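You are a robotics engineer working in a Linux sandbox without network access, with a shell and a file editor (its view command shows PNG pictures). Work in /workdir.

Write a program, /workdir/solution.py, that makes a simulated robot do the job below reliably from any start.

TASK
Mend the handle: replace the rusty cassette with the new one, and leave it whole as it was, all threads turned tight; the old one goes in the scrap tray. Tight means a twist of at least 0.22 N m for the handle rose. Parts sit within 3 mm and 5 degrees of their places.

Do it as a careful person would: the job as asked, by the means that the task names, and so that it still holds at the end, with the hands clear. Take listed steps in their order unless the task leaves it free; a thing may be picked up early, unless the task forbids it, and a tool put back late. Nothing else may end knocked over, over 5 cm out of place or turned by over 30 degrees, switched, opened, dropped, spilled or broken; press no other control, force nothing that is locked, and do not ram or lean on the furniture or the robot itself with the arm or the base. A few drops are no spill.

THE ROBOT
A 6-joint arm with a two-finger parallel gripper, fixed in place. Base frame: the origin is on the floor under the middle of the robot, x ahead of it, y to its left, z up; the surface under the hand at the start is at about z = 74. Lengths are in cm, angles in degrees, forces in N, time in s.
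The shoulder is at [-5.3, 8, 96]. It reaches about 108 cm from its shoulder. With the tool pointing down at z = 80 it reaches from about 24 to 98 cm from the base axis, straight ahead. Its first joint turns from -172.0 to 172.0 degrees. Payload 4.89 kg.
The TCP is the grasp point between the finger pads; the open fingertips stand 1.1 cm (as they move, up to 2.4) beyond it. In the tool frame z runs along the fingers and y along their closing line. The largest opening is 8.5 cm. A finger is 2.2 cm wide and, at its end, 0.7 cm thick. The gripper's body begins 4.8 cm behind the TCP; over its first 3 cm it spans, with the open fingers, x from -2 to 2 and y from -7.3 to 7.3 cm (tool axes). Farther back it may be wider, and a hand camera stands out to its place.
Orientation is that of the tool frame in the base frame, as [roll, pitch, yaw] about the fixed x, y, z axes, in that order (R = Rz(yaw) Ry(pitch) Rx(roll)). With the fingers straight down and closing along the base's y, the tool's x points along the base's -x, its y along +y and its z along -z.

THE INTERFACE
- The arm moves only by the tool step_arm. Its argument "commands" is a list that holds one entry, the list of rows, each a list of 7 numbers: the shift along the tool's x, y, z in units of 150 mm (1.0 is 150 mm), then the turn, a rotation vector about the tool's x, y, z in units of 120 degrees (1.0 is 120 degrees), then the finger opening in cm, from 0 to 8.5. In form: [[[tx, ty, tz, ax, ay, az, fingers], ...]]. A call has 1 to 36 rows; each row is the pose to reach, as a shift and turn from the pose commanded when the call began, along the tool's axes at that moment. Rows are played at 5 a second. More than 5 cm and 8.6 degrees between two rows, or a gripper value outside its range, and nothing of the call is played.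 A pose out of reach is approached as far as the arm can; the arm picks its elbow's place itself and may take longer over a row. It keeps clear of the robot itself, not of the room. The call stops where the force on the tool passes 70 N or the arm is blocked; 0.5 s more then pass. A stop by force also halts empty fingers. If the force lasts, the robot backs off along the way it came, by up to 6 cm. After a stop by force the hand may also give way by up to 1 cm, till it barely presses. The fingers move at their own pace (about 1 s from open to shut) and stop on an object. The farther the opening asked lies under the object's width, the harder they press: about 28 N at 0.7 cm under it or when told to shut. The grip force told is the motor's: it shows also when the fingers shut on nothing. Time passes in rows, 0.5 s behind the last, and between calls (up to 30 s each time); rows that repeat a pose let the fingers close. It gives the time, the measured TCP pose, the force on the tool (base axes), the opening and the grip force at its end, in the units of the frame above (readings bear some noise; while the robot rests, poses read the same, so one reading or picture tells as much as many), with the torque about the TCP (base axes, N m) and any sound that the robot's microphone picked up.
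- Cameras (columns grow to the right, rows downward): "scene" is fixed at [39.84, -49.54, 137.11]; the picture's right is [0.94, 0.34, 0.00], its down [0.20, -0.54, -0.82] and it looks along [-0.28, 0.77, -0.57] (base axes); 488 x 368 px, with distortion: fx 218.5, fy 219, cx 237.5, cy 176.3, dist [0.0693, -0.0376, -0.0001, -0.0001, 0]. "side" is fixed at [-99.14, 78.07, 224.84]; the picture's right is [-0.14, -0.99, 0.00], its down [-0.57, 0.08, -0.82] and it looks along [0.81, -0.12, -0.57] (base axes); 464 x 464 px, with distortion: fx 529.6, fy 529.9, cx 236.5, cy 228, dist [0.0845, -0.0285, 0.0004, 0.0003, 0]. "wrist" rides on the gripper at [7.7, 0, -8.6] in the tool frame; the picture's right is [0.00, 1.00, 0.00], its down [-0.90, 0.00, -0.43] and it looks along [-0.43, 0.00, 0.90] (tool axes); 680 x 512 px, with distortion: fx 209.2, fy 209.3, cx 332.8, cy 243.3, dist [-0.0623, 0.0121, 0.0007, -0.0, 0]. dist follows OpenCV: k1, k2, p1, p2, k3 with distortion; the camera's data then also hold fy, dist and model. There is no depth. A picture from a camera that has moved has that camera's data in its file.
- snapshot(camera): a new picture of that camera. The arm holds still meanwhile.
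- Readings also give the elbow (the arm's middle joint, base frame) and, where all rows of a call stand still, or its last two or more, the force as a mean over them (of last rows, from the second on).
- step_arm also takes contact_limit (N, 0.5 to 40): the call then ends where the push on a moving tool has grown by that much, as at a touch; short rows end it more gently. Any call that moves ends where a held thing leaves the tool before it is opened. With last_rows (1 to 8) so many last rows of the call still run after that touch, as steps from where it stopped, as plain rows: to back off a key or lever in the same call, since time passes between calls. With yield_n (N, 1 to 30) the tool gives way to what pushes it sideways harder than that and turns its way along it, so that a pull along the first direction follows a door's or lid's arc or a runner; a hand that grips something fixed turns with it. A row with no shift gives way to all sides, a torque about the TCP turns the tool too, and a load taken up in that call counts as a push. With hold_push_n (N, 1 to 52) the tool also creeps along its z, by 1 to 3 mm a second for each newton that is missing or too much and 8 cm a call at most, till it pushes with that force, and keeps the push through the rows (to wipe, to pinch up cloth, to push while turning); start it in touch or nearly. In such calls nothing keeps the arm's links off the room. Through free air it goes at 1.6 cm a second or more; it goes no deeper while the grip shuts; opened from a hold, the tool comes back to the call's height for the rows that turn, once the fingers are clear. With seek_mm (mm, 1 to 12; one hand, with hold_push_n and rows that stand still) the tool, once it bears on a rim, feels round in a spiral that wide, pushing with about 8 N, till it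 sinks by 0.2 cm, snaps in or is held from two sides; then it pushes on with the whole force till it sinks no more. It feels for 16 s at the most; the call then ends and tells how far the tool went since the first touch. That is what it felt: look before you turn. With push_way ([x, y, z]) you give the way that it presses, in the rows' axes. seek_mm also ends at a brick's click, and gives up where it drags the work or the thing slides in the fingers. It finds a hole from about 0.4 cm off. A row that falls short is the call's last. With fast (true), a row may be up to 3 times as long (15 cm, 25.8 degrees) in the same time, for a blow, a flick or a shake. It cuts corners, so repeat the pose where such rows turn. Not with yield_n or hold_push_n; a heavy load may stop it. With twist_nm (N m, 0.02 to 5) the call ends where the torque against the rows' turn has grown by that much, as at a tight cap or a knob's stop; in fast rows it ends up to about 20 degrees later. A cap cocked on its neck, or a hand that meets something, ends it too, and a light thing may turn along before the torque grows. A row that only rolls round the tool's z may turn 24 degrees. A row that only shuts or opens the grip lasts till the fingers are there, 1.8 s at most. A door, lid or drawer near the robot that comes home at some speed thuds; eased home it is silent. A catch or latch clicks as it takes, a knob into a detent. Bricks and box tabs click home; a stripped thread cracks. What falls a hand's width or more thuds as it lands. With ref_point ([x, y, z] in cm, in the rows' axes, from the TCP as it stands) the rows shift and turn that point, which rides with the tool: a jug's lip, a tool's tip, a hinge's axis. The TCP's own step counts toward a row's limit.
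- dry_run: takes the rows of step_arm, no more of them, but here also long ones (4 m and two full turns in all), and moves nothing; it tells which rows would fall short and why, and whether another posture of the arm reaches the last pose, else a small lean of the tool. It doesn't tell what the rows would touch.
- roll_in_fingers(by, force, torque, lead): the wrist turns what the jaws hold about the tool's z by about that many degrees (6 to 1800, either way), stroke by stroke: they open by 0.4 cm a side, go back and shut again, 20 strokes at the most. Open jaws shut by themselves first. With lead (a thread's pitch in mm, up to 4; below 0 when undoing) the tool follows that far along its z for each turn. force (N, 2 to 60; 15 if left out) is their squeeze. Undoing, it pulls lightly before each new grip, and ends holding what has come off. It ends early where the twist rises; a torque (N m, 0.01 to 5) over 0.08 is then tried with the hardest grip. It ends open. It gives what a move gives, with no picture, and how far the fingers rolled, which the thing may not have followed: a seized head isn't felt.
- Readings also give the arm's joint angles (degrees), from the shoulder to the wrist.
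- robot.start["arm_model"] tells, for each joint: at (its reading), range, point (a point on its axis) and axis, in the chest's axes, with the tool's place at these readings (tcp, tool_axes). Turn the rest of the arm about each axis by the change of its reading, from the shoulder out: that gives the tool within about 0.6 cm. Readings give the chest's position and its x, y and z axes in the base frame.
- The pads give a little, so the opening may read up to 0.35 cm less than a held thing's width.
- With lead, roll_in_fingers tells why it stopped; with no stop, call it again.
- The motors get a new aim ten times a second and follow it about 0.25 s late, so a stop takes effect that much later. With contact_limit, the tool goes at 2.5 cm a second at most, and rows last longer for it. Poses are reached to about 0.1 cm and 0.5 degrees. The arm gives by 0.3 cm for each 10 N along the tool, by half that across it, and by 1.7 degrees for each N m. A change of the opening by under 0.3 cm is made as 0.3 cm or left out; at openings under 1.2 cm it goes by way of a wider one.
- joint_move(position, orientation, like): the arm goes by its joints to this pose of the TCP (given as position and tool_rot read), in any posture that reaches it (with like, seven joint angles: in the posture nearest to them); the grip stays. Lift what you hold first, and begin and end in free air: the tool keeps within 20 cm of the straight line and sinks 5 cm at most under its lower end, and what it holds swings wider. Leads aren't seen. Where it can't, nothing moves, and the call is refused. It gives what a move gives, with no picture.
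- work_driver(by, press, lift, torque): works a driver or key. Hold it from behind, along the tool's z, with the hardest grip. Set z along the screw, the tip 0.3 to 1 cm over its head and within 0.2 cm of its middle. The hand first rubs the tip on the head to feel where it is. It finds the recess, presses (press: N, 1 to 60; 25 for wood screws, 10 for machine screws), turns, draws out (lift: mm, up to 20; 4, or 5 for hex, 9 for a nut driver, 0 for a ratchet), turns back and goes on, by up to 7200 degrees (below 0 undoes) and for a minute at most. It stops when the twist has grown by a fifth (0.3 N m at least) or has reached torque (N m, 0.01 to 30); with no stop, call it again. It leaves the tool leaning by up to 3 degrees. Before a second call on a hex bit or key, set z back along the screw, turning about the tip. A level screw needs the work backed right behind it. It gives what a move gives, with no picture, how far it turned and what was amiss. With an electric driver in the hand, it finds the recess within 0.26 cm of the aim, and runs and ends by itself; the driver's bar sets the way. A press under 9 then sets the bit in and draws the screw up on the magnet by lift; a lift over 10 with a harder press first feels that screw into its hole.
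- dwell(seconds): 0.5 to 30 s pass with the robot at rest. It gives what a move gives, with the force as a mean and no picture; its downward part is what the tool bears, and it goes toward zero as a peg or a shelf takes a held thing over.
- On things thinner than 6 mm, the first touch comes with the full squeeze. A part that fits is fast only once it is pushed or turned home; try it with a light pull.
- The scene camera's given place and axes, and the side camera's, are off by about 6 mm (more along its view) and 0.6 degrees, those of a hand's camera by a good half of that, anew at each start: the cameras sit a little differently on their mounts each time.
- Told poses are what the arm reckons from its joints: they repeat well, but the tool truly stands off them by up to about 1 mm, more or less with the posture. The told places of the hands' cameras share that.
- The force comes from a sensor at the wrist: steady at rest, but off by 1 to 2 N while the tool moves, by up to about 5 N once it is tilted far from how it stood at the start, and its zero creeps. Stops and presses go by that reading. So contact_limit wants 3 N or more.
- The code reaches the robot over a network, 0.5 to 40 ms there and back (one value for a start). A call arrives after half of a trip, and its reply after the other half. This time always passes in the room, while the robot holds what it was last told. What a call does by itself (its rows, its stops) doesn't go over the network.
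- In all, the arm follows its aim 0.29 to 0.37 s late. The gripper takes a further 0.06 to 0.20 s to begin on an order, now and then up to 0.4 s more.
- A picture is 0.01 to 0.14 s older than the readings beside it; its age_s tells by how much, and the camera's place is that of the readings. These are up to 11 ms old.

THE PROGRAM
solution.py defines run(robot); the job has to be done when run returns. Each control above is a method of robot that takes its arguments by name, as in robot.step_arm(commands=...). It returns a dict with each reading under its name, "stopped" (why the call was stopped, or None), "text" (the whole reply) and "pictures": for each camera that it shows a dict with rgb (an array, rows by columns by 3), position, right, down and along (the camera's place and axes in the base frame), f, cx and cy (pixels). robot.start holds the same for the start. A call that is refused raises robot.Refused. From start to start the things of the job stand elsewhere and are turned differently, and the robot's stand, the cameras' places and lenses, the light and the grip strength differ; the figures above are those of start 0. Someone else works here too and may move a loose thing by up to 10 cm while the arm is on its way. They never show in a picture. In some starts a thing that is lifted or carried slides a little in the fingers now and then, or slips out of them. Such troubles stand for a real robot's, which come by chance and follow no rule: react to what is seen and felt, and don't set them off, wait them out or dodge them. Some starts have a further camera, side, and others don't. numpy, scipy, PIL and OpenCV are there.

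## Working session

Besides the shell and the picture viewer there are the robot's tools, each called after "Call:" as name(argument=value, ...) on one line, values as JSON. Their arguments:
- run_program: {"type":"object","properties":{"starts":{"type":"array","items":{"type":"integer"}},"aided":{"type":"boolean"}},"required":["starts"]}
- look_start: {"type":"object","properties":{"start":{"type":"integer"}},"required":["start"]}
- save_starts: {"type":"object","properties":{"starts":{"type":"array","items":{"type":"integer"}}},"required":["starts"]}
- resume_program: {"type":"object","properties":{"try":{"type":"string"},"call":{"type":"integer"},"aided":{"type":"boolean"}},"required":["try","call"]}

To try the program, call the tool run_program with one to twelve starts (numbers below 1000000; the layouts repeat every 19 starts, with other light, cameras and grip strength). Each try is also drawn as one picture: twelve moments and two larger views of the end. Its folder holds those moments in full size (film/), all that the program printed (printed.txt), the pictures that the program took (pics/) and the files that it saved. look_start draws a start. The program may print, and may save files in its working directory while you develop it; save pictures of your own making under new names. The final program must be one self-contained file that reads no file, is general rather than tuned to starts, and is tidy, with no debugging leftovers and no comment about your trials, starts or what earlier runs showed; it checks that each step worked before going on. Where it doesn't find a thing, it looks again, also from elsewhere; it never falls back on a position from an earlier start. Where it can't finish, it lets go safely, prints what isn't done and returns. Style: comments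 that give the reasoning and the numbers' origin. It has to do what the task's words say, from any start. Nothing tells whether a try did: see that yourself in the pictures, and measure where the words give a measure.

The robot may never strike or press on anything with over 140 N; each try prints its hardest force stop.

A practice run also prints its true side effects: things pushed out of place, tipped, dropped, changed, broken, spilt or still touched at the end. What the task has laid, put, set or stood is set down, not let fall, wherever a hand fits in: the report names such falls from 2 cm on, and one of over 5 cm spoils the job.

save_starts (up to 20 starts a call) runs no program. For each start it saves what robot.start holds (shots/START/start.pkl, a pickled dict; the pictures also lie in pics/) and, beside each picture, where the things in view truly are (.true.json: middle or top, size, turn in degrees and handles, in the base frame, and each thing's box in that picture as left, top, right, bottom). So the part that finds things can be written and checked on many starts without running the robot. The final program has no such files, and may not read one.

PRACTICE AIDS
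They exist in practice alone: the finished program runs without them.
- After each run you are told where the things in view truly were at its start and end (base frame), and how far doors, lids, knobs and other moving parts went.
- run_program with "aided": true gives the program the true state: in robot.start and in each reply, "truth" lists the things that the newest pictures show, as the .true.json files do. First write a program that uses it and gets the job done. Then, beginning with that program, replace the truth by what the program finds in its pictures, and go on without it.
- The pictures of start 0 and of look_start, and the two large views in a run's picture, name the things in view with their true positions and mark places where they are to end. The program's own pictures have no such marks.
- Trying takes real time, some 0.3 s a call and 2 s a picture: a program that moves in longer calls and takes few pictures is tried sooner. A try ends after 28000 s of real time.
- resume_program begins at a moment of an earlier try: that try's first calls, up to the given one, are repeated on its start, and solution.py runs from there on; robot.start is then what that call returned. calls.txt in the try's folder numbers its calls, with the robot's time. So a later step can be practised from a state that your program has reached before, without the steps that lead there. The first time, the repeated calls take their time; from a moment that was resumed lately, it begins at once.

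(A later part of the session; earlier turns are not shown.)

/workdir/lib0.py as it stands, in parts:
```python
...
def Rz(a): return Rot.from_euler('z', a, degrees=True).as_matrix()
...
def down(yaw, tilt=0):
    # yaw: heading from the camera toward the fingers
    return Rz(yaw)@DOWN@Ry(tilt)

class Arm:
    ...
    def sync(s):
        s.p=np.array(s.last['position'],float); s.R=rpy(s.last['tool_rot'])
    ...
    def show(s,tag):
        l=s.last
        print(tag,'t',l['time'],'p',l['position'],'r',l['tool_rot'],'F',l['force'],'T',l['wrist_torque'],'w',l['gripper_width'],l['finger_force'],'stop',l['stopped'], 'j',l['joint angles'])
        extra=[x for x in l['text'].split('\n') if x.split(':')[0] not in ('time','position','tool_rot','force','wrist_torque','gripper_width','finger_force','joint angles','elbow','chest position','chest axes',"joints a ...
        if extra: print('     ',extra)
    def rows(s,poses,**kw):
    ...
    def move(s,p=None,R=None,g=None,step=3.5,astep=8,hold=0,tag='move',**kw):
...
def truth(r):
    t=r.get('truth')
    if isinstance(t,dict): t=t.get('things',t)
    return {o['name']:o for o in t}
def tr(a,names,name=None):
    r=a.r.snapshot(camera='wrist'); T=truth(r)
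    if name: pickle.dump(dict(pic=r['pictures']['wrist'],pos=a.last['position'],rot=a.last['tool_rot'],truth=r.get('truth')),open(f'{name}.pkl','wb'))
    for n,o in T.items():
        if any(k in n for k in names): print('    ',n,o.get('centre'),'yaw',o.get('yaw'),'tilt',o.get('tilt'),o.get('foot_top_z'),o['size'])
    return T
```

```bash
cd /workdir; R=$(ls -d runs/* | tail -1); tail -1 $R/calls.txt; grep -v "mean force" $R/printed.txt | sed 's/ j \[.*//' | cut -c1-190 | head -60
```

```text
326 645.5 s step_arm
move t 546.7 p [9.2, 75.74, 86.95] r [179.9, -0.2, -135.3] F [0.1, -0.1, -0.9] T [-0.02, 0.03, -0.01] w 3.75 32.0 stop None
move t 548.8 p [9.2, 75.75, 86.95] r [179.9, -0.2, -135.3] F [0.1, 0.1, -0.7] T [-0.04, 0.02, -0.01] w 8.52 0.1 stop None
     cassette [9.2, 75.7, 79.2] yaw 46.0 tilt 0 [78.8, 79.6] [3.8, 3.8, 0.8]
     rusty cassette [38.3, 51.7, 74.8] yaw -45.0 tilt 0 [74.4, 75.2] [3.8, 3.8, 0.8]
move t 550.5 p [-1.5, 66.59, 86.95] r [179.9, 0.0, -135.3] F [0.3, -0.1, -1.3] T [0.0, 0.07, 0.01] w 3.15 0.0 stop None
move t 551.8 p [-1.53, 66.59, 77.96] r [179.9, -0.2, -135.3] F [0.0, 0.2, 0.0] T [-0.03, 0.01, 0.01] w 3.15 0.1 stop None
move t 553.7 p [-1.53, 66.58, 76.79] r [179.9, -0.2, -135.3] F [-0.3, 0.2, 0.0] T [-0.06, -0.05, 0.01] w 3.15 0.1 stop None
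move t 555.5 p [-1.53, 66.58, 76.8] r [179.9, -0.2, -135.3] F [-0.4, 0.2, 0.3] T [-0.06, -0.06, 0.01] w 1.8 31.8 stop None
     nylon bush [-1.6, 66.5, 74.6] yaw -45.0 tilt 0 [74.0, 75.2] [3.7, 3.7, 1.2]
move t 556.8 p [-1.52, 66.53, 86.93] r [179.9, -0.2, -135.3] F [0.2, 0.2, -1.2] T [-0.04, 0.03, -0.02] w 1.8 31.5 stop None
move t 558.5 p [9.24, 75.75, 86.94] r [179.9, -0.2, -135.4] F [0.1, -0.4, -0.5] T [0.02, 0.01, -0.01] w 1.8 31.3 stop None
move t 559.8 p [9.25, 75.74, 85.9] r [179.9, -0.2, -135.3] F [0.1, 0.0, -0.7] T [-0.01, 0.01, 0.02] w 1.8 32.1 stop None
     nylon bush [9.2, 75.7, 83.7] yaw -45.0 tilt 0 [83.1, 84.3] [3.7, 3.7, 1.2]
move t 564.3 p [9.24, 75.75, 82.39] r [179.9, -0.1, -135.4] F [-0.6, -0.4, 3.5] T [-0.14, -0.09, 0.0] w 1.8 31.8 stop None
     nylon bush [9.2, 75.7, 80.2] yaw -45.0 tilt 0 [79.6, 80.8] [3.7, 3.7, 1.2]
move t 566.4 p [9.23, 75.75, 82.39] r [179.9, -0.1, -135.3] F [-0.3, 0.0, -0.1] T [-0.02, -0.06, 0.01] w 3.48 0.1 stop None
move t 567.5 p [9.22, 75.74, 86.96] r [179.9, -0.1, -135.3] F [0.3, 0.0, -0.7] T [-0.03, 0.05, -0.01] w 3.48 0.0 stop None
move t 569.3 p [-6.32, 74.4, 86.95] r [179.9, -0.1, -135.3] F [0.6, 0.0, -0.8] T [0.0, 0.09, 0.01] w 6.6 0.0 stop None
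move t 570.6 p [-6.29, 74.39, 77.93] r [179.9, -0.2, -135.3] F [-0.2, 0.2, -0.3] T [-0.03, -0.01, 0.02] w 6.6 0.1 stop None
move t 572.7 p [-6.3, 74.42, 76.24] r [179.9, -0.1, -135.3] F [-0.3, 0.1, -0.7] T [-0.03, -0.04, 0.0] w 6.6 0.0 stop None
move t 574.6 p [-6.3, 74.42, 76.25] r [179.9, -0.1, -135.3] F [0.3, 0.1, -0.2] T [-0.04, 0.03, 0.0] w 5.19 31.6 stop None
move t 576.0 p [-6.32, 74.39, 86.96] r [179.9, -0.1, -135.3] F [0.0, 0.3, -1.3] T [-0.07, -0.02, -0.02] w 5.19 32.4 stop None
move t 579.1 p [9.24, 75.77, 86.97] r [179.9, -0.2, -45.3] F [-0.1, 0.1, -1.3] T [-0.04, -0.01, -0.02] w 5.19 31.7 stop None
move t 581.8 p [9.21, 75.76, 82.95] r [180.0, -0.2, -45.4] F [-0.3, 0.3, -0.8] T [-0.05, -0.04, 0.02] w 5.19 31.9 stop None
     handle rose [9.3, 75.7, 81.5] yaw 132.0 tilt 0 [80.7, 82.3] [5.2, 5.2, 1.6]
move t 585.5 p [9.14, 75.72, 81.06] r [179.8, -0.2, -45.4] F [-0.6, -0.2, 0.0] T [-0.06, 0.0, 0.01] w 5.19 31.2 stop stopped in row 16: the force on the tool changed by as much as was asked;
      ["stopped in row 16: the force on the tool changed by as much as was asked; the commanded pose now lies on the row's line, as far along as the tool got"]
     handle rose [9.2, 75.7, 79.6] yaw 132.0 tilt 0 [78.8, 80.4] [5.2, 5.2, 1.6]
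turn t 588.0 p [9.26, 75.59, 81.0] r [179.8, -0.1, 134.7] F [1.4, -4.0, 2.6] T [-0.25, 0.1, 0.05] w 5.19 31.7 stop None
     handle rose [9.2, 75.7, 79.5] yaw -48.0 tilt 0 [78.7, 80.3] [5.2, 5.2, 1.6]
move t 590.1 p [9.26, 75.59, 81.0] r [179.9, -0.1, 134.5] F [-0.2, 0.3, -0.3] T [-0.04, -0.03, 0.02] w 6.21 0.1 stop None
move t 593.2 p [9.51, 75.71, 80.87] r [-179.6, -0.6, 82.0] F [-0.1, -0.1, -0.2] T [0.01, -0.02, 0.02] w 6.21 0.0 stop None
      ['out of reach, approached as far as the arm can: row 1 (row 1: joint 6 at its end (1 is at the shoulder); short by 0.1 cm and 8.0 degrees)']
move t 595.1 p [9.24, 75.76, 80.98] r [-179.4, -0.6, 81.7] F [-6.5, 0.6, 1.4] T [0.03, 0.07, -0.04] w 5.16 32.0 stop None
turn t 596.0 p [9.24, 75.76, 80.98] r [-179.4, -0.6, 81.7] F [-6.4, 0.8, 1.3] T [0.0, 0.08, -0.04] w 5.16 31.7 stop None
      ['out of reach, approached as far as the arm can: row 1 (row 1: joint 6 at its end (1 is at the shoulder); short by 0.0 cm and 20.0 degrees)']
     handle rose [9.2, 75.7, 79.5] yaw -48.0 tilt 0 [78.7, 80.3] [5.2, 5.2, 1.6]
move t 598.1 p [9.23, 75.76, 80.98] r [-179.4, -0.6, 81.7] F [0.1, -0.1, -0.4] T [0.0, 0.02, 0.0] w 6.21 0.0 stop None
move t 599.0 p [9.39, 75.74, 80.96] r [-179.4, -0.6, 81.7] F [-0.1, -0.2, -0.7] T [0.02, 0.0, 0.01] w 6.21 0.1 stop None
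      ['out of reach, approached as far as the arm can: row 1 (row 1: joint 6 at its end (1 is at the shoulder); short by 0.1 cm and 8.0 degrees)']
move t 600.9 p [9.25, 75.77, 81.02] r [-179.2, -0.7, 81.7] F [-3.8, 0.6, 1.1] T [-0.02, 0.1, 0.01] w 5.16 31.8 stop None
turn t 601.8 p [9.25, 75.77, 81.02] r [-179.2, -0.7, 81.7] F [-4.0, 0.7, 0.9] T [-0.03, 0.07, 0.01] w 5.16 31.6 stop None
      ['out of reach, approached as far as the arm can: row 1 (row 1: joint 6 at its end (1 is at the shoulder); short by 0.0 cm and 20.0 degrees)']
     handle rose [9.2, 75.7, 79.5] yaw -48.0 tilt 0 [78.7, 80.3] [5.2, 5.2, 1.6]
move t 603.9 p [9.24, 75.77, 81.02] r [-179.3, -0.7, 81.7] F [0.2, 0.1, -0.4] T [-0.02, 0.04, 0.02] w 6.21 0.1 stop None
move t 604.8 p [9.34, 75.75, 81.02] r [-179.3, -0.7, 81.7] F [0.0, -0.1, -0.4] T [0.01, -0.02, 0.01] w 6.21 0.1 stop None
      ['out of reach, approached as far as the arm can: row 1 (row 1: joint 6 at its end (1 is at the shoulder); short by 0.1 cm and 8.0 degrees)']
move t 606.6 p [9.23, 75.75, 81.08] r [-179.2, -0.7, 81.7] F [-2.5, 0.3, 0.5] T [0.0, 0.05, 0.01] w 5.16 31.7 stop None
turn t 607.5 p [9.23, 75.75, 81.08] r [-179.2, -0.7, 81.7] F [-2.7, 0.1, 0.4] T [0.02, 0.02, 0.01] w 5.16 31.5 stop None
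      ['out of reach, approached as far as the arm can: row 1 (row 1: joint 6 at its end (1 is at the shoulder); short by 0.0 cm and 20.0 degrees)']
     handle rose [9.2, 75.7, 79.5] yaw -49.0 tilt 0 [78.7, 80.3] [5.2, 5.2, 1.6]
move t 609.2 p [9.35, 75.71, 80.97] r [-179.2, -0.7, 81.7] F [0.3, 0.2, -0.4] T [-0.04, 0.03, 0.02] w 6.21 0.1 stop None
move t 610.1 p [9.43, 75.71, 80.97] r [-179.2, -0.7, 81.7] F [-0.2, 0.6, -0.9] T [-0.1, -0.02, 0.0] w 6.21 0.2 stop None
      ['out of reach, approached as far as the arm can: row 1 (row 1: joint 6 at its end (1 is at the shoulder); short by 0.1 cm and 8.0 degrees)']
move t 612.0 p [9.24, 75.75, 81.04] r [-178.9, -0.7, 81.8] F [-4.8, 0.5, 1.0] T [0.02, 0.16, -0.01] w 5.19 31.6 stop None
turn t 612.9 p [9.24, 75.75, 81.04] r [-178.9, -0.7, 81.8] F [-4.7, 0.5, 1.1] T [0.02, 0.17, -0.01] w 5.19 31.5 stop None
      ['out of reach, approached as far as the arm can: row 1 (row 1: joint 6 at its end (1 is at the shoulder); short by 0.0 cm and 20.0 degrees)']
     handle rose [9.2, 75.7, 79.5] yaw -49.0 tilt 0 [78.7, 80.3] [5.2, 5.2, 1.6]
move t 615.0 p [9.24, 75.75, 81.04] r [-178.9, -0.7, 81.7] F [0.4, 0.0, -0.6] T [-0.01, 0.08, 0.0] w 6.21 0.1 stop None
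move t 615.9 p [9.34, 75.73, 81.05] r [-178.9, -0.7, 81.7] F [0.3, 0.0, -0.5] T [-0.01, 0.05, -0.01] w 6.21 0.1 stop None
```

```bash
cd /workdir; cat > main0.py <<'EOF'
np.set_printoptions(suppress=True)
def run(robot):
    a=Arm(robot); a.grip=4
    c=np.array([9.2,75.7]); yaw=-45
    D=lambda x,y,z: np.array([c[0],c[1],0])+Rz(yaw)@[x,y,z]
    a.move(g=6.4,hold=2)
    a.move(D(0,0,80.8),down(-45))
    a.move(D(0,0,80.8),down(45))
    a.move(D(0,0,80.8),down(135))
    tr(a,['rose'])
    for k in range(10):
        a.move(g=4,hold=3,tag='shut')
        R0=a.R
        a.rows([(a.p-[0,0,.1*i/36],Rz(-10*i)@R0,a.grip) for i in range(1,19)],twist_nm=.12); a.show('turn')
        tr(a,['rose'])
        if a.last['stopped']: break
        z=a.p[2]
        a.move(g=6.2,hold=2,tag='open')
        a.rows([(D(0,0,z),down(-45+20*i),a.grip) for i in range(1,10)])
    for k in range(30):
        a.move(R=Rz(-2)@a.R,hold=3,tag='creep')
        if k%3==0: tr(a,['rose'])
EOF
cat lib0.py main0.py > solution.py
```

```text
(no output)
```

Call:
resume_program(try="013_start17", call=326, aided=true)

```text
start 17: the program ran to its end; ended at 752 s after 68 calls; force stops 0; side effects: lev rose is still touched; picture: runs/014_start17/film.png
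truly, at the start (base frame, cm): cassette middle [3.0, 55.6, 74.4], turned 33.0 degrees; nylon bush middle [9.2, 75.7, 80.2], turned -45.0 degrees; handle rose middle [9.2, 75.7, 79.3], turned -45.0 degrees; door lever middle [13.3, 71.6, 83.0], turned -45.0 degrees; lev scrap top [38.2, 51.6, 74.4], turned -45.0 degrees; scrap tray middle [38.2, 51.6, 75.5], turned -45.0 degrees; leaflet middle [39.0, 85.5, 87.3], turned -57.0 degrees
truly, at the end (base frame, cm): cassette middle [9.2, 75.7, 79.2], turned 46.0 degrees; nylon bush middle [9.2, 75.7, 80.2], turned -45.0 degrees; handle rose middle [9.2, 75.7, 79.3], turned 104.0 degrees; door lever middle [16.0, 66.1, 78.1], turned 45.0 degrees; rusty cassette middle [38.3, 51.7, 74.8], turned -45.0 degrees; lev scrap top [38.2, 51.6, 74.4], turned -45.0 degrees; lever rest middle [-3.9, 101.5, 76.1], turned -45.0 degrees; leaflet middle [39.0, 85.5, 87.3], turned -57.0 degrees; scrap tray middle [38.2, 51.6, 75.5], turned -45.0 degrees
 0.1, 102.2] F [-0.3, -0.6, -0.5] T [0.23, -0.4, 0.04] w 5.16 31.9 stop None j [77.4, 47.1, 0.0, 74.1, 121.0, 90.0, 155.2]
      ['mean force: [0.09, -0.3, -0.21]']
creep t 738.9 p [9.2, 75.68, 80.47] r [-179.9, 0.0, 100.3] F [0.1, 0.2, 0.9] T [0.01, -0.22, 0.48] w 5.13 31.5 stop None j [77.4, 46.9, 0.0, 74.3, 121.2, 90.0, 157.0]
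      ['mean force: [1.87, 1.73, -0.25]']
creep t 740.4 p [9.19, 75.71, 80.47] r [-180.0, 0.0, 98.7] F [2.9, 1.3, -0.5] T [-0.1, 0.74, 0.29] w 5.07 31.7 stop None j [77.4, 47.0, 0.0, 74.3, 121.3, 90.0, 158.7]
      ['mean force: [2.41, 0.81, -0.19]']
     handle rose [9.2, 75.7, 79.3] yaw 110.0 tilt 0 [78.5, 80.1] [5.2, 5.2, 1.6]
creep t 741.9 p [9.19, 75.71, 80.47] r [-179.9, 0.0, 96.7] F [-1.4, -0.8, 0.7] T [-0.05, -0.51, 0.66] w 5.13 31.7 stop None j [77.4, 47.0, 0.0, 74.3, 121.2, 89.9, 160.7]
      ['mean force: [0.52, 0.09, 0.1]']
creep t 743.4 p [9.2, 75.73, 80.47] r [-180.0, 0.0, 94.9] F [-0.5, 0.2, 0.4] T [-0.03, 0.44, 0.53] w 5.13 31.9 stop None j [77.4, 47.0, 0.0, 74.2, 121.2, 90.0, 162.5]
      ['mean force: [0.36, 0.3, -0.15]']
creep t 744.9 p [9.21, 75.75, 80.48] r [180.0, 0.0, 92.9] F [1.1, 0.4, 0.0] T [0.03, 0.74, 0.36] w 5.13 32.3 stop None j [77.4, 47.0, 0.0, 74.2, 121.2, 90.0, 164.5]
      ['mean force: [0.3, 0.42, -0.2]']
     handle rose [9.2, 75.7, 79.3] yaw 106.0 tilt 0 [78.5, 80.1] [5.2, 5.2, 1.6]
creep t 746.4 p [9.21, 75.75, 80.48] r [-179.9, -0.1, 91.1] F [-0.6, 3.1, -0.5] T [0.07, -0.59, 0.79] w 5.13 32.0 stop None j [77.4, 46.9, 0.0, 74.3, 121.4, 89.9, 166.3]
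      ['mean force: [0.85, 2.35, -0.1]']
creep t 747.8 p [9.21, 75.75, 80.48] r [180.0, 0.2, 89.1] F [3.7, -0.6, -0.2] T [0.04, 0.42, 0.47] w 5.16 31.9 stop None j [77.4, 47.1, 0.0, 74.0, 120.9, 90.0, 168.4]
      ['mean force: [2.29, -0.21, -0.01]']
creep t 749.3 p [9.22, 75.79, 80.48] r [-180.0, 0.2, 86.8] F [2.6, 0.8, -0.3] T [-0.06, -0.33, 0.54] w 5.16 31.6 stop None j [77.4, 47.1, 0.0, 73.9, 120.9, 90.1, 170.6]
      ['mean force: [3.19, 0.8, -0.43]']
     handle rose [9.2, 75.7, 79.3] yaw 104.0 tilt 0 [78.5, 80.1] [5.2, 5.2, 1.6]
creep t 750.8 p [9.21, 75.72, 80.48] r [179.9, 0.1, 84.9] F [3.7, 1.3, -0.4] T [-0.03, 0.27, 0.48] w 5.19 32.6 stop None j [77.4, 47.0, 0.0, 74.1, 121.0, 90.1, 172.6]
      ['mean force: [3.36, 1.17, -0.47]']
creep t 752.3 p [9.22, 75.72, 80.47] r [-180.0, 0.2, 83.0] F [0.6, -0.2, -0.7] T [-0.06, -0.3, 0.33] w 5.19 32.3 stop None j [77.4, 47.0, 0.0, 74.1, 121.0, 90.0, 174.4]
      ['mean force: [1.09, 0.07, -0.55]']
```

```bash
cd /workdir; R=$(ls -d runs/* | tail -1); tail -1 $R/calls.txt; grep -v "mean force\|^open\|^shut" $R/printed.txt | sed 's/ j \[.*//' | cut -c1-190 | head -70
```

```text
394 752.3 s step_arm
move t 647.6 p [9.26, 75.72, 81.26] r [-177.9, -0.6, 81.4] F [0.3, 0.3, -0.4] T [-0.05, 0.04, 0.01] w 6.39 0.0 stop None
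move t 649.7 p [9.42, 75.71, 80.71] r [179.6, 0.3, 135.0] F [-0.1, -0.5, 0.1] T [0.05, -0.02, 0.02] w 6.39 0.1 stop None
move t 652.7 p [9.41, 75.72, 80.71] r [-179.8, 0.2, -135.2] F [0.0, -0.1, -0.1] T [-0.01, 0.01, 0.0] w 6.39 0.1 stop None
move t 655.8 p [9.41, 75.72, 80.69] r [-179.8, -0.2, -44.9] F [0.1, 0.6, -0.4] T [-0.11, 0.01, 0.0] w 6.39 0.0 stop None
     handle rose [9.2, 75.7, 79.5] yaw -48.0 tilt 0 [78.7, 80.3] [5.2, 5.2, 1.6]
turn t 662.0 p [9.15, 75.72, 80.65] r [-179.9, 0.1, 135.2] F [-6.1, 3.8, -0.1] T [0.2, 0.04, 0.03] w 5.19 31.8 stop None
     handle rose [9.2, 75.7, 79.5] yaw 131.0 tilt 0 [78.7, 80.3] [5.2, 5.2, 1.6]
turn t 673.8 p [9.1, 75.75, 80.61] r [-179.8, 0.2, 134.9] F [-6.2, 1.4, 0.2] T [0.17, 0.06, 0.05] w 5.19 31.4 stop None
     handle rose [9.2, 75.7, 79.4] yaw -49.0 tilt 0 [78.6, 80.2] [5.2, 5.2, 1.6]
turn t 684.5 p [9.16, 75.71, 80.6] r [-179.8, 0.1, 135.2] F [-7.2, 2.0, -0.1] T [-0.21, 0.34, 0.04] w 5.16 32.1 stop None
     handle rose [9.2, 75.7, 79.4] yaw 131.0 tilt 0 [78.6, 80.2] [5.2, 5.2, 1.6]
turn t 695.7 p [9.14, 75.72, 80.57] r [-179.8, 0.2, 135.2] F [-6.7, 2.4, 1.9] T [-0.21, 0.21, 0.03] w 5.16 31.8 stop None
     handle rose [9.2, 75.7, 79.3] yaw -50.0 tilt 0 [78.5, 80.1] [5.2, 5.2, 1.6]
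turn t 707.7 p [9.14, 75.73, 80.51] r [-179.9, 0.1, 141.5] F [-0.2, 0.7, 0.3] T [-0.34, 0.25, -0.09] w 5.16 31.6 stop stopped in row 18: the torque grew by the amount asked; the commanded po
      ['stopped in row 18: the torque grew by the amount asked; the commanded pose is now the measured one']
     handle rose [9.2, 75.7, 79.3] yaw 136.0 tilt 0 [78.5, 80.1] [5.2, 5.2, 1.6]
creep t 709.2 p [9.14, 75.73, 80.5] r [-179.9, 0.1, 140.1] F [-0.4, -1.5, 1.1] T [-0.17, -0.01, 0.11] w 5.16 31.5 stop None
     handle rose [9.2, 75.7, 79.3] yaw 134.0 tilt 0 [78.5, 80.1] [5.2, 5.2, 1.6]
creep t 710.7 p [9.15, 75.73, 80.5] r [-179.9, 0.1, 138.1] F [0.4, 1.0, -0.3] T [0.32, -0.29, 0.0] w 5.16 32.0 stop None
creep t 712.2 p [9.15, 75.74, 80.5] r [-179.9, 0.2, 136.2] F [0.7, 1.1, -0.3] T [0.24, -0.25, 0.01] w 5.16 31.7 stop None
creep t 713.6 p [9.15, 75.74, 80.49] r [-179.9, 0.2, 134.1] F [-0.1, 0.4, -0.2] T [0.3, -0.33, 0.04] w 5.16 31.8 stop None
     handle rose [9.2, 75.7, 79.3] yaw 128.0 tilt 0 [78.5, 80.1] [5.2, 5.2, 1.6]
creep t 715.2 p [9.15, 75.74, 80.49] r [-179.9, 0.2, 132.2] F [0.1, 1.1, -0.3] T [0.24, -0.22, 0.03] w 5.16 32.1 stop None
creep t 716.6 p [9.15, 75.74, 80.49] r [-179.9, 0.2, 130.2] F [0.7, 0.3, -0.5] T [0.33, -0.29, 0.08] w 5.16 31.7 stop None
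creep t 718.1 p [9.16, 75.74, 80.48] r [-179.9, 0.2, 128.2] F [0.4, 0.6, -1.1] T [0.3, -0.37, 0.13] w 5.16 31.8 stop None
     handle rose [9.2, 75.7, 79.3] yaw 122.0 tilt 0 [78.5, 80.1] [5.2, 5.2, 1.6]
creep t 719.6 p [9.16, 75.75, 80.48] r [-179.9, 0.1, 126.3] F [-0.9, -1.3, 0.6] T [0.18, -0.37, 0.23] w 5.16 31.3 stop None
creep t 721.1 p [9.16, 75.75, 80.47] r [-179.9, 0.1, 124.5] F [-0.6, -1.4, 0.9] T [-0.13, -0.05, 0.37] w 5.16 31.7 stop None
creep t 722.6 p [9.16, 75.75, 80.47] r [180.0, 0.1, 122.3] F [0.6, -0.6, 0.5] T [-0.22, 0.41, 0.28] w 5.16 32.3 stop None
     handle rose [9.2, 75.7, 79.3] yaw 117.0 tilt 0 [78.5, 80.1] [5.2, 5.2, 1.6]
creep t 724.1 p [9.17, 75.75, 80.47] r [180.0, 0.0, 120.5] F [0.9, -0.2, -0.8] T [0.29, -0.27, 0.23] w 5.16 31.1 stop None
creep t 725.5 p [9.17, 75.75, 80.47] r [-180.0, 0.0, 118.5] F [0.7, 0.2, 0.6] T [-0.3, 0.52, 0.3] w 5.16 31.9 stop None
creep t 727.0 p [9.17, 75.76, 80.47] r [-179.9, 0.0, 116.6] F [-0.2, 0.1, -0.6] T [0.25, -0.47, 0.35] w 5.16 31.4 stop None
     handle rose [9.2, 75.7, 79.3] yaw 112.0 tilt 0 [78.5, 80.1] [5.2, 5.2, 1.6]
creep t 728.5 p [9.17, 75.77, 80.47] r [180.0, 0.0, 114.8] F [0.0, 0.4, -0.2] T [-0.21, 0.3, 0.45] w 5.19 31.9 stop None
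creep t 730.0 p [9.17, 75.78, 80.47] r [180.0, 0.0, 112.8] F [1.0, 0.4, -0.3] T [0.26, -0.15, 0.29] w 5.19 31.3 stop None
creep t 731.5 p [9.19, 75.72, 80.47] r [180.0, 0.2, 110.7] F [0.5, 0.0, -0.1] T [0.16, -0.19, 0.41] w 5.19 32.0 stop None
     handle rose [9.2, 75.7, 79.3] yaw 111.0 tilt 0 [78.5, 80.1] [5.2, 5.2, 1.6]
creep t 733.0 p [9.19, 75.74, 80.47] r [-179.9, 0.2, 108.6] F [-0.1, -0.1, 1.0] T [-0.11, 0.3, 0.28] w 5.19 31.8 stop None
creep t 734.5 p [9.19, 75.74, 80.47] r [180.0, 0.2, 106.4] F [-0.5, -0.4, 1.2] T [-0.1, 0.2, 0.28] w 5.19 32.1 stop None
creep t 736.0 p [9.19, 75.76, 80.48] r [-180.0, 0.1, 104.3] F [0.4, 0.6, -0.1] T [-0.15, 0.29, 0.15] w 5.16 31.5 stop None
     handle rose [9.2, 75.7, 79.3] yaw 110.0 tilt 0 [78.5, 80.1] [5.2, 5.2, 1.6]
creep t 737.5 p [9.19, 75.77, 80.48] r [-180.0, 0.1, 102.2] F [-0.3, -0.6, -0.5] T [0.23, -0.4, 0.04] w 5.16 31.9 stop None
creep t 738.9 p [9.2, 75.68, 80.47] r [-179.9, 0.0, 100.3] F [0.1, 0.2, 0.9] T [0.01, -0.22, 0.48] w 5.13 31.5 stop None
creep t 740.4 p [9.19, 75.71, 80.47] r [-180.0, 0.0, 98.7] F [2.9, 1.3, -0.5] T [-0.1, 0.74, 0.29] w 5.07 31.7 stop None
     handle rose [9.2, 75.7, 79.3] yaw 110.0 tilt 0 [78.5, 80.1] [5.2, 5.2, 1.6]
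creep t 741.9 p [9.19, 75.71, 80.47] r [-179.9, 0.0, 96.7] F [-1.4, -0.8, 0.7] T [-0.05, -0.51, 0.66] w 5.13 31.7 stop None
creep t 743.4 p [9.2, 75.73, 80.47] r [-180.0, 0.0, 94.9] F [-0.5, 0.2, 0.4] T [-0.03, 0.44, 0.53] w 5.13 31.9 stop None
creep t 744.9 p [9.21, 75.75, 80.48] r [180.0, 0.0, 92.9] F [1.1, 0.4, 0.0] T [0.03, 0.74, 0.36] w 5.13 32.3 stop None
     handle rose [9.2, 75.7, 79.3] yaw 106.0 tilt 0 [78.5, 80.1] [5.2, 5.2, 1.6]
creep t 746.4 p [9.21, 75.75, 80.48] r [-179.9, -0.1, 91.1] F [-0.6, 3.1, -0.5] T [0.07, -0.59, 0.79] w 5.13 32.0 stop None
creep t 747.8 p [9.21, 75.75, 80.48] r [180.0, 0.2, 89.1] F [3.7, -0.6, -0.2] T [0.04, 0.42, 0.47] w 5.16 31.9 stop None
creep t 749.3 p [9.22, 75.79, 80.48] r [-180.0, 0.2, 86.8] F [2.6, 0.8, -0.3] T [-0.06, -0.33, 0.54] w 5.16 31.6 stop None
     handle rose [9.2, 75.7, 79.3] yaw 104.0 tilt 0 [78.5, 80.1] [5.2, 5.2, 1.6]
creep t 750.8 p [9.21, 75.72, 80.48] r [179.9, 0.1, 84.9] F [3.7, 1.3, -0.4] T [-0.03, 0.27, 0.48] w 5.19 32.6 stop None
creep t 752.3 p [9.22, 75.72, 80.47] r [-180.0, 0.2, 83.0] F [0.6, -0.2, -0.7] T [-0.06, -0.3, 0.33] w 5.19 32.3 stop None
```

```bash
cd /workdir; grep -c heard runs/014*/printed.txt; sed -n 340,356p runs/014*/calls.txt | tr '\n' ';'; cat > main0.py <<'EOF'
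np.set_printoptions(suppress=True)
def run(robot):
    a=Arm(robot); a.grip=6.2
    c=np.array([9.2,75.7]); yaw=-45
    D=lambda x,y,z: np.array([c[0],c[1],0])+Rz(yaw)@[x,y,z]
    a.move(g=6.2,hold=2)
    a.move(D(0,0,80.7)); a.move(a.p+(D(0,0,80.7)-a.pos))
    tr(a,['rose'])
    a.last=robot.roll_in_fingers(by=720,force=20,lead=1.0,torque=0.35); a.sync(); a.show('roll')
    tr(a,['rose'])
    a.move(R=down(45+0*90) if False else a.R)
    a.move(g=4,hold=3)
    for k in range(12):
        a.rows([(a.p,Rz(-2)@a.R,4)])
        ts=[robot.dwell(seconds=.5)['wrist_torque'][2] for i in range(8)]
        T=truth(robot.snapshot(camera='wrist'))['handle rose']
        print(k,a.last['tool_rot'],np.mean(ts).round(3),np.std(ts).round(3),T['yaw'],a.last['gripper_width'])
    print(robot.dwell(seconds=1)['text'])
EOF
cat lib0.py main0.py > solution.py
```

```text
0
340 675.9 s step_arm;341 678.4 s step_arm;342 680.3 s step_arm;343 684.5 s step_arm;344 684.5 s snapshot;345 687.1 s step_arm;346 689.6 s step_arm;347 691.4 s step_arm;348 695.7 s step_arm;349 695.7 s snapshot;350 698.1 s step_arm;351 700.5 s step_arm;352 702.4 s step_arm;353 707.7 s step_arm;354 707.7 s snapshot;355 709.2 s step_arm;356 709.2 s snapshot;
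```

Call:
resume_program(try="014_start17", call=346, aided=true)

```text
start 17: the program ran to its end; ended at 837 s after 129 calls; force stops 0; side effects: lev rose is still touched; picture: runs/015_start17/film.png
truly, at the start (base frame, cm): cassette middle [3.0, 55.6, 74.4], turned 33.0 degrees; nylon bush middle [9.2, 75.7, 80.2], turned -45.0 degrees; handle rose middle [9.2, 75.7, 79.3], turned -45.0 degrees; door lever middle [13.3, 71.6, 83.0], turned -45.0 degrees; lev scrap top [38.2, 51.6, 74.4], turned -45.0 degrees; scrap tray middle [38.2, 51.6, 75.5], turned -45.0 degrees; leaflet middle [39.0, 85.5, 87.3], turned -57.0 degrees
truly, at the end (base frame, cm): nylon bush middle [9.2, 75.7, 80.2], turned -45.0 degrees; handle rose middle [9.2, 75.7, 79.3], turned 104.0 degrees; door lever middle [16.0, 66.1, 78.1], turned 45.0 degrees; rusty cassette middle [38.3, 51.7, 74.8], turned -45.0 degrees; lev scrap top [38.2, 51.6, 74.4], turned -45.0 degrees; lever rest middle [-3.9, 101.5, 76.1], turned -45.0 degrees; leaflet middle [39.0, 85.5, 87.3], turned -57.0 degrees; scrap tray middle [38.2, 51.6, 75.5], turned -45.0 degrees
move t 690.8 p [9.4, 75.66, 80.6] r [-179.8, -0.2, -45.3] F [0.2, -0.3, -0.8] T [0.02, 0.04, 0.03] w 6.21 0.0 stop None j [77.3, 46.8, 0.0, 74.3, 121.2, 90.3, -57.4]
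      ['mean force: [0.09, -0.09, -0.67]']
move t 691.7 p [9.21, 75.72, 80.69] r [-179.8, -0.2, -45.3] F [-0.2, 0.0, -0.4] T [-0.01, -0.03, -0.01] w 6.21 0.1 stop None j [77.5, 46.8, 0.0, 74.2, 121.1, 90.3, -57.2]
move t 692.6 p [9.22, 75.72, 80.69] r [-179.8, -0.2, -45.3] F [-0.2, -0.2, -0.6] T [0.01, -0.03, -0.01] w 6.21 0.0 stop None j [77.5, 46.8, 0.0, 74.2, 121.1, 90.3, -57.2]
     handle rose [9.2, 75.7, 79.4] yaw 130.0 tilt 0 [78.6, 80.2] [5.2, 5.2, 1.6]
roll t 721.5 p [9.16, 75.67, 80.55] r [-179.7, 0.3, 170.9] F [0.2, -0.1, -0.2] T [-0.01, 0.01, 0.0] w 6.48 0.0 stop the twist at the wrist rose to the torque asked for j [77.5, 47.0, 0.0, 74.0, 120.8, 90.3, 86.7]
      ['mean force: [0.01, -0.23, -0.19]', 'fingers rolled: 333.0', 'strokes: 4', 'stopped: the twist at the wrist rose to the torque asked for']
     handle rose [9.2, 75.7, 79.3] yaw 111.0 tilt 0 [78.5, 80.1] [5.2, 5.2, 1.6]
move t 722.4 p [9.16, 75.67, 80.55] r [-179.7, 0.3, 170.9] F [0.0, -0.4, -0.3] T [0.03, -0.01, 0.0] w 6.15 0.1 stop None j [77.5, 47.0, 0.0, 74.0, 120.8, 90.3, 86.7]
      ['mean force: [0.2, -0.24, -0.13]']
move t 724.2 p [9.16, 75.67, 80.55] r [-179.8, 0.3, 170.7] F [-0.3, -1.6, -0.1] T [0.51, 0.01, -0.13] w 5.16 31.8 stop None j [77.5, 47.0, 0.0, 74.1, 120.8, 90.3, 86.8]
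      ['mean force: [0.23, -0.31, 0.27]']
0 [-179.8, 0.3, 169.5] -0.104 0.085 111.0 5.13
1 [-179.8, 0.2, 168.0] 0.088 0.131 111.0 5.13
2 [-179.9, 0.1, 166.3] 0.181 0.112 110.0 5.07
3 [-179.8, 0.2, 163.8] 0.2 0.038 108.0 5.13
4 [-179.9, 0.2, 162.1] 0.28 0.063 107.0 5.13
5 [-179.9, 0.2, 160.5] 0.308 0.086 106.0 5.13
6 [-179.9, 0.1, 157.8] 0.292 0.092 105.0 5.16
7 [-179.9, 0.1, 156.4] 0.27 0.115 104.0 5.16
8 [-179.9, 0.1, 153.9] 0.178 0.064 104.0 5.16
9 [-179.8, 0.1, 151.9] 0.162 0.093 104.0 5.19
10 [-179.9, 0.0, 149.5] 0.079 0.109 104.0 5.19
11 [-179.8, 0.0, 147.8] 0.062 0.125 104.0 5.19
time: 837.2
position: [9.19, 75.68, 80.51]
tool_rot: [-179.8, 0.0, 146.9]
force: [-0.2, -2.0, -0.6]
mean force: [0.15, -0.6, -0.27]
wrist_torque: [0.43, -0.24, -0.07]
gripper_width: 5.19
finger_force: 32.0
joint angles: [77.4, 47.0, 0.0, 74.2, 121.0, 90.0, 110.5]
elbow: [12.09, 30.49, 125.01]
chest position: [0.0, 0.0, 96.02]
chest axes: [[1.0, 0.0, 0.0], [0.0, 1.0, 0.0], [0.0, 0.0, 1.0]]
```

```bash
cd /workdir; cat > main0.py <<'EOF'
np.set_printoptions(suppress=True)
def run(robot):
    a=Arm(robot); a.grip=6.2
    c=np.array([9.2,75.7]); yaw=-45
    D=lambda x,y,z: np.array([c[0],c[1],0])+Rz(yaw)@[x,y,z]
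    a.move(g=6.2,hold=2)
    a.move(D(0,0,80.7)); a.move(a.p+(D(0,0,80.7)-a.pos))
    for tq in (.1,.15,.22,.3,.4,.5,.65,.8,1,1.3,1.8):
        a.last=robot.roll_in_fingers(by=720 if tq<.12 else 120,force=20,lead=1.0,torque=tq); a.sync()
        T=truth(robot.snapshot(camera='wrist'))['handle rose']
        print(tq,T['yaw'],a.last['position'],a.last['joint angles'][-1],[x for x in a.last['text'].split('\n') if x.split(':')[0] in ('heard','stopped','fingers rolled','strokes')])
EOF
cat lib0.py main0.py > solution.py
```

```text
(no output)
```

Call:
resume_program(try="014_start17", call=346, aided=true)

```text
start 17: the program ran to its end; ended at 904 s after 25 calls; force stops 0; side effects: none; picture: runs/016_start17/film.png
truly, at the start (base frame, cm): cassette middle [3.0, 55.6, 74.4], turned 33.0 degrees; nylon bush middle [9.2, 75.7, 80.2], turned -45.0 degrees; handle rose middle [9.2, 75.7, 79.3], turned -45.0 degrees; door lever middle [13.3, 71.6, 83.0], turned -45.0 degrees; lev scrap top [38.2, 51.6, 74.4], turned -45.0 degrees; scrap tray middle [38.2, 51.6, 75.5], turned -45.0 degrees; leaflet middle [39.0, 85.5, 87.3], turned -57.0 degrees
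truly, at the end (base frame, cm): nylon bush middle [9.2, 75.7, 80.2], turned -45.0 degrees; handle rose middle [9.2, 75.7, 79.3], turned 97.0 degrees; door lever middle [16.0, 66.1, 78.1], turned 45.0 degrees; rusty cassette middle [38.3, 51.7, 74.8], turned -45.0 degrees; lev scrap top [38.2, 51.6, 74.4], turned -45.0 degrees; lever rest middle [-3.9, 101.5, 76.1], turned -45.0 degrees; leaflet middle [39.0, 85.5, 87.3], turned -57.0 degrees; scrap tray middle [38.2, 51.6, 75.5], turned -45.0 degrees
move t 690.8 p [9.4, 75.66, 80.6] r [-179.8, -0.2, -45.3] F [0.2, -0.3, -0.8] T [0.02, 0.04, 0.03] w 6.21 0.0 stop None j [77.3, 46.8, 0.0, 74.3, 121.2, 90.3, -57.4]
      ['mean force: [0.09, -0.09, -0.67]']
move t 691.7 p [9.21, 75.72, 80.69] r [-179.8, -0.2, -45.3] F [-0.2, 0.0, -0.4] T [-0.01, -0.03, -0.01] w 6.21 0.1 stop None j [77.5, 46.8, 0.0, 74.2, 121.1, 90.3, -57.2]
move t 692.6 p [9.22, 75.72, 80.69] r [-179.8, -0.2, -45.3] F [-0.2, -0.2, -0.6] T [0.01, -0.03, -0.01] w 6.21 0.0 stop None j [77.5, 46.8, 0.0, 74.2, 121.1, 90.3, -57.2]
0.1 118.0 [9.21, 75.67, 80.56] 66.3 ['fingers rolled: 333.0', 'strokes: 4', 'stopped: the twist at the wrist rose to the torque asked for']
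0.15 112.0 [9.24, 75.67, 80.55] 66.2 ['fingers rolled: 0.0', 'strokes: 2', 'stopped: the twist at the wrist rose to the torque asked for']
0.22 110.0 [9.23, 75.67, 80.52] 67.0 ['fingers rolled: 0.0', 'strokes: 2', 'stopped: the twist at the wrist rose to the torque asked for']
0.3 109.0 [9.19, 75.65, 80.52] 68.1 ['fingers rolled: 0.0', 'strokes: 2', 'stopped: the twist at the wrist rose to the torque asked for']
0.4 106.0 [9.2, 75.65, 80.49] 70.1 ['fingers rolled: 0.0', 'strokes: 2', 'stopped: the twist at the wrist rose to the torque asked for']
0.5 104.0 [9.15, 75.65, 80.49] 74.7 ['fingers rolled: 0.0', 'strokes: 2', 'stopped: the twist at the wrist rose to the torque asked for']
0.65 100.0 [9.11, 75.66, 80.48] 76.1 ['fingers rolled: 0.0', 'strokes: 2', 'stopped: the twist at the wrist rose to the torque asked for']
0.8 99.0 [9.17, 75.69, 80.53] 139.7 ['fingers rolled: 120.0', 'strokes: 5']
1 98.0 [9.18, 75.67, 80.53] 139.0 ['fingers rolled: 120.0', 'strokes: 2']
1.3 97.0 [9.19, 75.64, 80.55] 138.6 ['fingers rolled: 120.0', 'strokes: 2']
1.8 97.0 [9.15, 75.75, 80.58] 138.4 ['fingers rolled: 120.0', 'strokes: 2']
```

```bash
cd /workdir; tail -1 runs/016*/calls.txt; cat > main0.py <<'EOF'
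np.set_printoptions(suppress=True)
def run(robot):
    a=Arm(robot); a.grip=6.5
    c=np.array([9.2,75.7]); yaw=-45
    D=lambda x,y,z: np.array([c[0],c[1],0])+Rz(yaw)@[x,y,z]
    a.move(D(0,0,87))
    a.move(D(11.5,-7.5,87),down(45),g=4.5)
    a.move(D(11.5,-7.5,83))
    tr(a,['lever'],'e0')
    a.move(D(11.5,-7.5,79.3),step=.5,contact_limit=4,hold=2)
    a.move(g=0,hold=3)
    tr(a,['lever'],'e1')
    a.move(D(11.5,-7.5,88))
    tr(a,['lever'],'e2')
    a.move(D(0.2,0,88),down(-45))
    a.move(D(0.2,0,87),hold=2)
    tr(a,['lever'],'e3')
    for z in (86,85.5,85,84.6,84.3,84.1,83.9,83.7,83.5):
        a.move(D(0.2,0,z),step=.15,contact_limit=25,hold=2)
        tr(a,['door lever'])
    a.move(D(0.2,0,84.2),hold=2)
    a.move(D(0.2,0,84.35),hold=2)
    tr(a,['lever'],'e4')
    a.move(D(0.2,0,84.2),hold=2)
    a.move(g=4.5,hold=2)
    a.move(D(0.2,0,90))
    tr(a,['lever'],'e5')
EOF
cat lib0.py main0.py > solution.py
```

```text
371 904.5 s snapshot
```

Call:
resume_program(try="016_start17", call=371, aided=true)

```text
start 17: the program ran to its end; ended at 944 s after 37 calls; force stops 0; side effects: none; picture: runs/017_start17/film.png
truly, at the start (base frame, cm): cassette middle [3.0, 55.6, 74.4], turned 33.0 degrees; nylon bush middle [9.2, 75.7, 80.2], turned -45.0 degrees; handle rose middle [9.2, 75.7, 79.3], turned -45.0 degrees; door lever middle [13.3, 71.6, 83.0], turned -45.0 degrees; lev scrap top [38.2, 51.6, 74.4], turned -45.0 degrees; scrap tray middle [38.2, 51.6, 75.5], turned -45.0 degrees; leaflet middle [39.0, 85.5, 87.3], turned -57.0 degrees
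truly, at the end (base frame, cm): nylon bush middle [9.2, 75.7, 80.2], turned -45.0 degrees; handle rose middle [9.2, 75.7, 79.3], turned 97.0 degrees; door lever middle [13.2, 71.6, 83.1], turned -45.0 degrees; rusty cassette middle [38.3, 51.7, 74.8], turned -45.0 degrees; lev scrap top [38.2, 51.6, 74.4], turned -45.0 degrees; leaflet middle [39.0, 85.5, 87.3], turned -57.0 degrees; lever rest middle [-3.9, 101.5, 76.1], turned -45.0 degrees; scrap tray middle [38.2, 51.6, 75.5], turned -45.0 degrees
, 4.4]
move t 931.8 p [9.42, 75.49, 84.41] r [180.0, 0.0, 135.1] F [2.9, -6.7, 6.3] T [0.18, -0.04, 0.05] w 1.89 31.8 stop None j [77.2, 44.1, 0.0, 73.2, 117.2, 90.0, 122.1]
      ['mean force: [2.32, -6.39, 6.09]']
     door lever [13.2, 71.6, 83.1] yaw -45.0 tilt 0 [80.9, 85.3] [13.4, 1.9, 4.4]
move t 933.3 p [9.42, 75.49, 84.41] r [180.0, 0.0, 135.1] F [2.8, -7.0, 8.8] T [0.12, -0.04, 0.04] w 1.89 31.5 stop None j [77.2, 44.1, 0.0, 73.2, 117.2, 90.0, 122.1]
      ['mean force: [2.72, -7.23, 8.71]']
     door lever [13.2, 71.6, 83.1] yaw -45.0 tilt 0 [80.9, 85.3] [13.4, 1.9, 4.4]
move t 934.8 p [9.42, 75.49, 84.4] r [180.0, 0.0, 135.1] F [2.6, -8.3, 13.0] T [0.12, -0.03, 0.05] w 1.89 32.0 stop None j [77.2, 44.1, 0.0, 73.1, 117.2, 90.0, 122.1]
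      ['mean force: [2.55, -8.22, 12.62]']
     door lever [13.2, 71.6, 83.1] yaw -45.0 tilt 0 [80.9, 85.3] [13.4, 1.9, 4.4]
move t 936.3 p [9.42, 75.49, 84.4] r [180.0, 0.0, 135.1] F [2.7, -5.6, 16.3] T [0.0, -0.04, 0.04] w 1.89 31.8 stop None j [77.2, 44.1, 0.0, 73.2, 117.2, 90.0, 122.1]
      ['mean force: [2.79, -5.77, 15.98]']
     door lever [13.2, 71.6, 83.1] yaw -45.0 tilt 0 [80.9, 85.3] [13.4, 1.9, 4.4]
move t 937.6 p [9.41, 75.49, 84.41] r [180.0, 0.0, 135.1] F [3.4, -2.9, 4.6] T [0.16, -0.04, 0.04] w 1.89 32.2 stop None j [77.2, 44.0, 0.0, 73.2, 117.2, 90.0, 122.1]
      ['mean force: [3.28, -2.99, 4.93]']
move t 938.9 p [9.41, 75.49, 84.41] r [180.0, 0.1, 135.1] F [3.2, -5.2, 0.8] T [0.25, -0.07, 0.03] w 1.89 31.6 stop None j [77.2, 44.1, 0.0, 73.2, 117.2, 90.0, 122.2]
      ['mean force: [3.09, -5.06, 1.14]']
     door lever [13.2, 71.6, 83.2] yaw -45.0 tilt 0 [80.9, 85.4] [13.4, 1.9, 4.4]
     lever rest [-3.9, 101.5, 76.1] yaw -45.0 tilt 0 [74.0, 78.3] [16.0, 6.0, 4.3]
move t 940.2 p [9.42, 75.49, 84.41] r [180.0, 0.1, 135.1] F [2.9, -5.5, 2.8] T [0.17, -0.09, 0.04] w 1.89 31.8 stop None j [77.2, 44.1, 0.0, 73.1, 117.1, 90.0, 122.2]
      ['mean force: [2.99, -5.55, 2.89]']
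move t 942.9 p [9.41, 75.48, 84.42] r [180.0, 0.0, 135.1] F [0.1, -0.3, 0.2] T [0.03, -0.02, 0.01] w 4.53 0.0 stop None j [77.2, 44.0, 0.0, 73.3, 117.3, 90.0, 122.1]
      ['mean force: [0.1, -0.33, 0.26]']
move t 944.0 p [9.33, 75.57, 90.04] r [179.9, 0.0, 135.1] F [0.1, -0.2, 0.0] T [0.02, 0.01, 0.0] w 4.53 0.1 stop None j [77.3, 40.8, 0.0, 70.0, 110.8, 90.0, 122.2]
     door lever [13.2, 71.6, 83.1] yaw -45.0 tilt 0 [80.9, 85.3] [13.4, 1.9, 4.4]
     lever rest [-3.9, 101.5, 76.1] yaw -45.0 tilt 0 [74.0, 78.3] [16.0, 6.0, 4.3]
```

```bash
cd /workdir; R=$(ls -d runs/* | tail -1); tail -1 $R/calls.txt; grep -v "lever rest" $R/printed.txt | sed 's/ j \[.*//' | cut -c1-190 | head -44
```

```text
408 944.0 s snapshot
move t 905.6 p [9.23, 75.73, 87.06] r [-179.5, -0.5, 118.8] F [-0.6, -0.3, -0.7] T [0.02, -0.09, 0.0] w 6.51 0.0 stop None
move t 909.0 p [12.07, 62.28, 87.08] r [-179.9, 0.0, -135.0] F [-0.3, 0.0, -0.6] T [-0.02, -0.01, -0.01] w 4.53 0.1 stop None
move t 910.1 p [12.02, 62.24, 83.1] r [-179.9, -0.1, -135.0] F [-0.1, -0.1, -0.1] T [0.0, -0.01, 0.02] w 4.53 0.1 stop None
     door lever [16.0, 66.1, 78.1] yaw 45.0 tilt 11 [75.8, 80.4] [13.4, 1.9, 4.4]
move t 912.8 p [12.03, 62.32, 79.37] r [-179.9, -0.1, -135.0] F [0.4, -0.2, 0.2] T [-0.02, 0.07, 0.0] w 4.53 0.1 stop None
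      ['mean force: [0.19, 0.02, 0.01]']
move t 915.1 p [12.03, 62.32, 79.38] r [-179.9, -0.1, -135.1] F [0.5, -0.3, 0.2] T [0.02, 0.05, -0.02] w 1.89 32.1 stop None
      ['mean force: [0.24, -0.18, 0.18]']
     door lever [16.0, 66.1, 78.1] yaw 44.0 tilt 0 [75.9, 80.3] [13.4, 1.9, 4.4]
move t 916.4 p [12.03, 62.32, 88.08] r [-179.9, -0.2, -135.0] F [0.0, -0.6, -2.2] T [0.02, 0.05, -0.01] w 1.89 31.7 stop None
     door lever [15.9, 66.1, 86.8] yaw 44.0 tilt 0 [84.6, 89.0] [13.4, 1.9, 4.4]
move t 919.5 p [9.33, 75.58, 87.96] r [179.9, -0.1, 135.0] F [-0.2, -0.5, -1.5] T [0.1, 0.0, 0.01] w 1.89 31.5 stop None
move t 920.8 p [9.34, 75.58, 87.04] r [-179.7, 0.1, 135.0] F [-0.5, -0.3, -0.8] T [0.06, -0.05, 0.01] w 1.89 31.9 stop None
      ['mean force: [-0.4, -0.32, -0.93]']
     door lever [13.2, 71.7, 85.8] yaw -45.0 tilt 0 [83.6, 88.0] [13.4, 1.9, 4.4]
move t 923.3 p [9.39, 75.58, 86.1] r [-179.7, 0.2, 135.0] F [1.4, -1.4, 1.1] T [0.02, 0.05, 0.03] w 1.89 31.7 stop None
      ['mean force: [1.08, -1.43, 0.89]']
     door lever [13.2, 71.7, 84.8] yaw -45.0 tilt 0 [82.6, 87.1] [13.4, 1.9, 4.4]
move t 925.2 p [9.38, 75.49, 85.46] r [-179.6, 0.3, 135.1] F [0.7, -2.8, -1.2] T [0.0, -0.02, 0.02] w 1.89 32.3 stop None
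      ['mean force: [1.65, -2.71, 1.01]']
     door lever [13.2, 71.6, 84.2] yaw -45.0 tilt 1 [82.0, 86.4] [13.4, 1.9, 4.4]
move t 927.1 p [9.4, 75.49, 85.07] r [-179.8, 0.2, 135.0] F [2.3, -2.3, 0.6] T [-0.07, -0.08, 0.03] w 1.89 31.9 stop None
      ['mean force: [2.43, -2.53, 0.39]']
     door lever [13.2, 71.6, 83.8] yaw -45.0 tilt 0 [81.6, 86.1] [13.4, 1.9, 4.4]
move t 928.8 p [9.4, 75.49, 84.64] r [-179.6, 0.2, 135.1] F [1.3, -3.8, -0.5] T [0.06, -0.01, 0.04] w 1.89 31.6 stop None
      ['mean force: [1.77, -3.38, 0.15]']
     door lever [13.2, 71.6, 83.4] yaw -45.0 tilt 0 [81.2, 85.6] [13.4, 1.9, 4.4]
move t 930.3 p [9.4, 75.48, 84.44] r [-179.9, 0.1, 135.0] F [3.3, -2.1, 1.4] T [0.11, -0.03, 0.03] w 1.89 32.5 stop None
      ['mean force: [2.99, -2.68, 1.53]']
     door lever [13.2, 71.6, 83.2] yaw -45.0 tilt 0 [81.0, 85.4] [13.4, 1.9, 4.4]
move t 931.8 p [9.42, 75.49, 84.41] r [180.0, 0.0, 135.1] F [2.9, -6.7, 6.3] T [0.18, -0.04, 0.05] w 1.89 31.8 stop None
      ['mean force: [2.32, -6.39, 6.09]']
     door lever [13.2, 71.6, 83.1] yaw -45.0 tilt 0 [80.9, 85.3] [13.4, 1.9, 4.4]
move t 933.3 p [9.42, 75.49, 84.41] r [180.0, 0.0, 135.1] F [2.8, -7.0, 8.8] T [0.12, -0.04, 0.04] w 1.89 31.5 stop None
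      ['mean force: [2.72, -7.23, 8.71]']
     door lever [13.2, 71.6, 83.1] yaw -45.0 tilt 0 [80.9, 85.3] [13.4, 1.9, 4.4]
move t 934.8 p [9.42, 75.49, 84.4] r [180.0, 0.0, 135.1] F [2.6, -8.3, 13.0] T [0.12, -0.03, 0.05] w 1.89 32.0 stop None
      ['mean force: [2.55, -8.22, 12.62]']
     door lever [13.2, 71.6, 83.1] yaw -45.0 tilt 0 [80.9, 85.3] [13.4, 1.9, 4.4]
move t 936.3 p [9.42, 75.49, 84.4] r [180.0, 0.0, 135.1] F [2.7, -5.6, 16.3] T [0.0, -0.04, 0.04] w 1.89 31.8 stop None
      ['mean force: [2.79, -5.77, 15.98]']
     door lever [13.2, 71.6, 83.1] yaw -45.0 tilt 0 [80.9, 85.3] [13.4, 1.9, 4.4]
move t 937.6 p [9.41, 75.49, 84.41] r [180.0, 0.0, 135.1] F [3.4, -2.9, 4.6] T [0.16, -0.04, 0.04] w 1.89 32.2 stop None
      ['mean force: [3.28, -2.99, 4.93]']
```

```bash
cd /workdir; tail -12 runs/017*/calls.txt | tr '\n' ';'; cat > main0.py <<'EOF'
np.set_printoptions(suppress=True)
def run(robot):
    a=Arm(robot); a.grip=0
    for k in range(9):
        a.move(a.p-[0,0,.15],hold=2)
        tr(a,['door lever'])
        if 'heard' in a.last['text']: break
    a.sync()
    for k in range(4):
        a.move(a.p+[0,0,.15],hold=2)
        tr(a,['door lever'])
EOF
cat lib0.py main0.py > solution.py
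```

```text
397 933.3 s snapshot;398 934.8 s step_arm;399 934.8 s snapshot;400 936.3 s step_arm;401 936.3 s snapshot;402 937.6 s step_arm;403 938.9 s step_arm;404 938.9 s snapshot;405 940.2 s step_arm;406 942.9 s step_arm;407 944.0 s step_arm;408 944.0 s snapshot;
```

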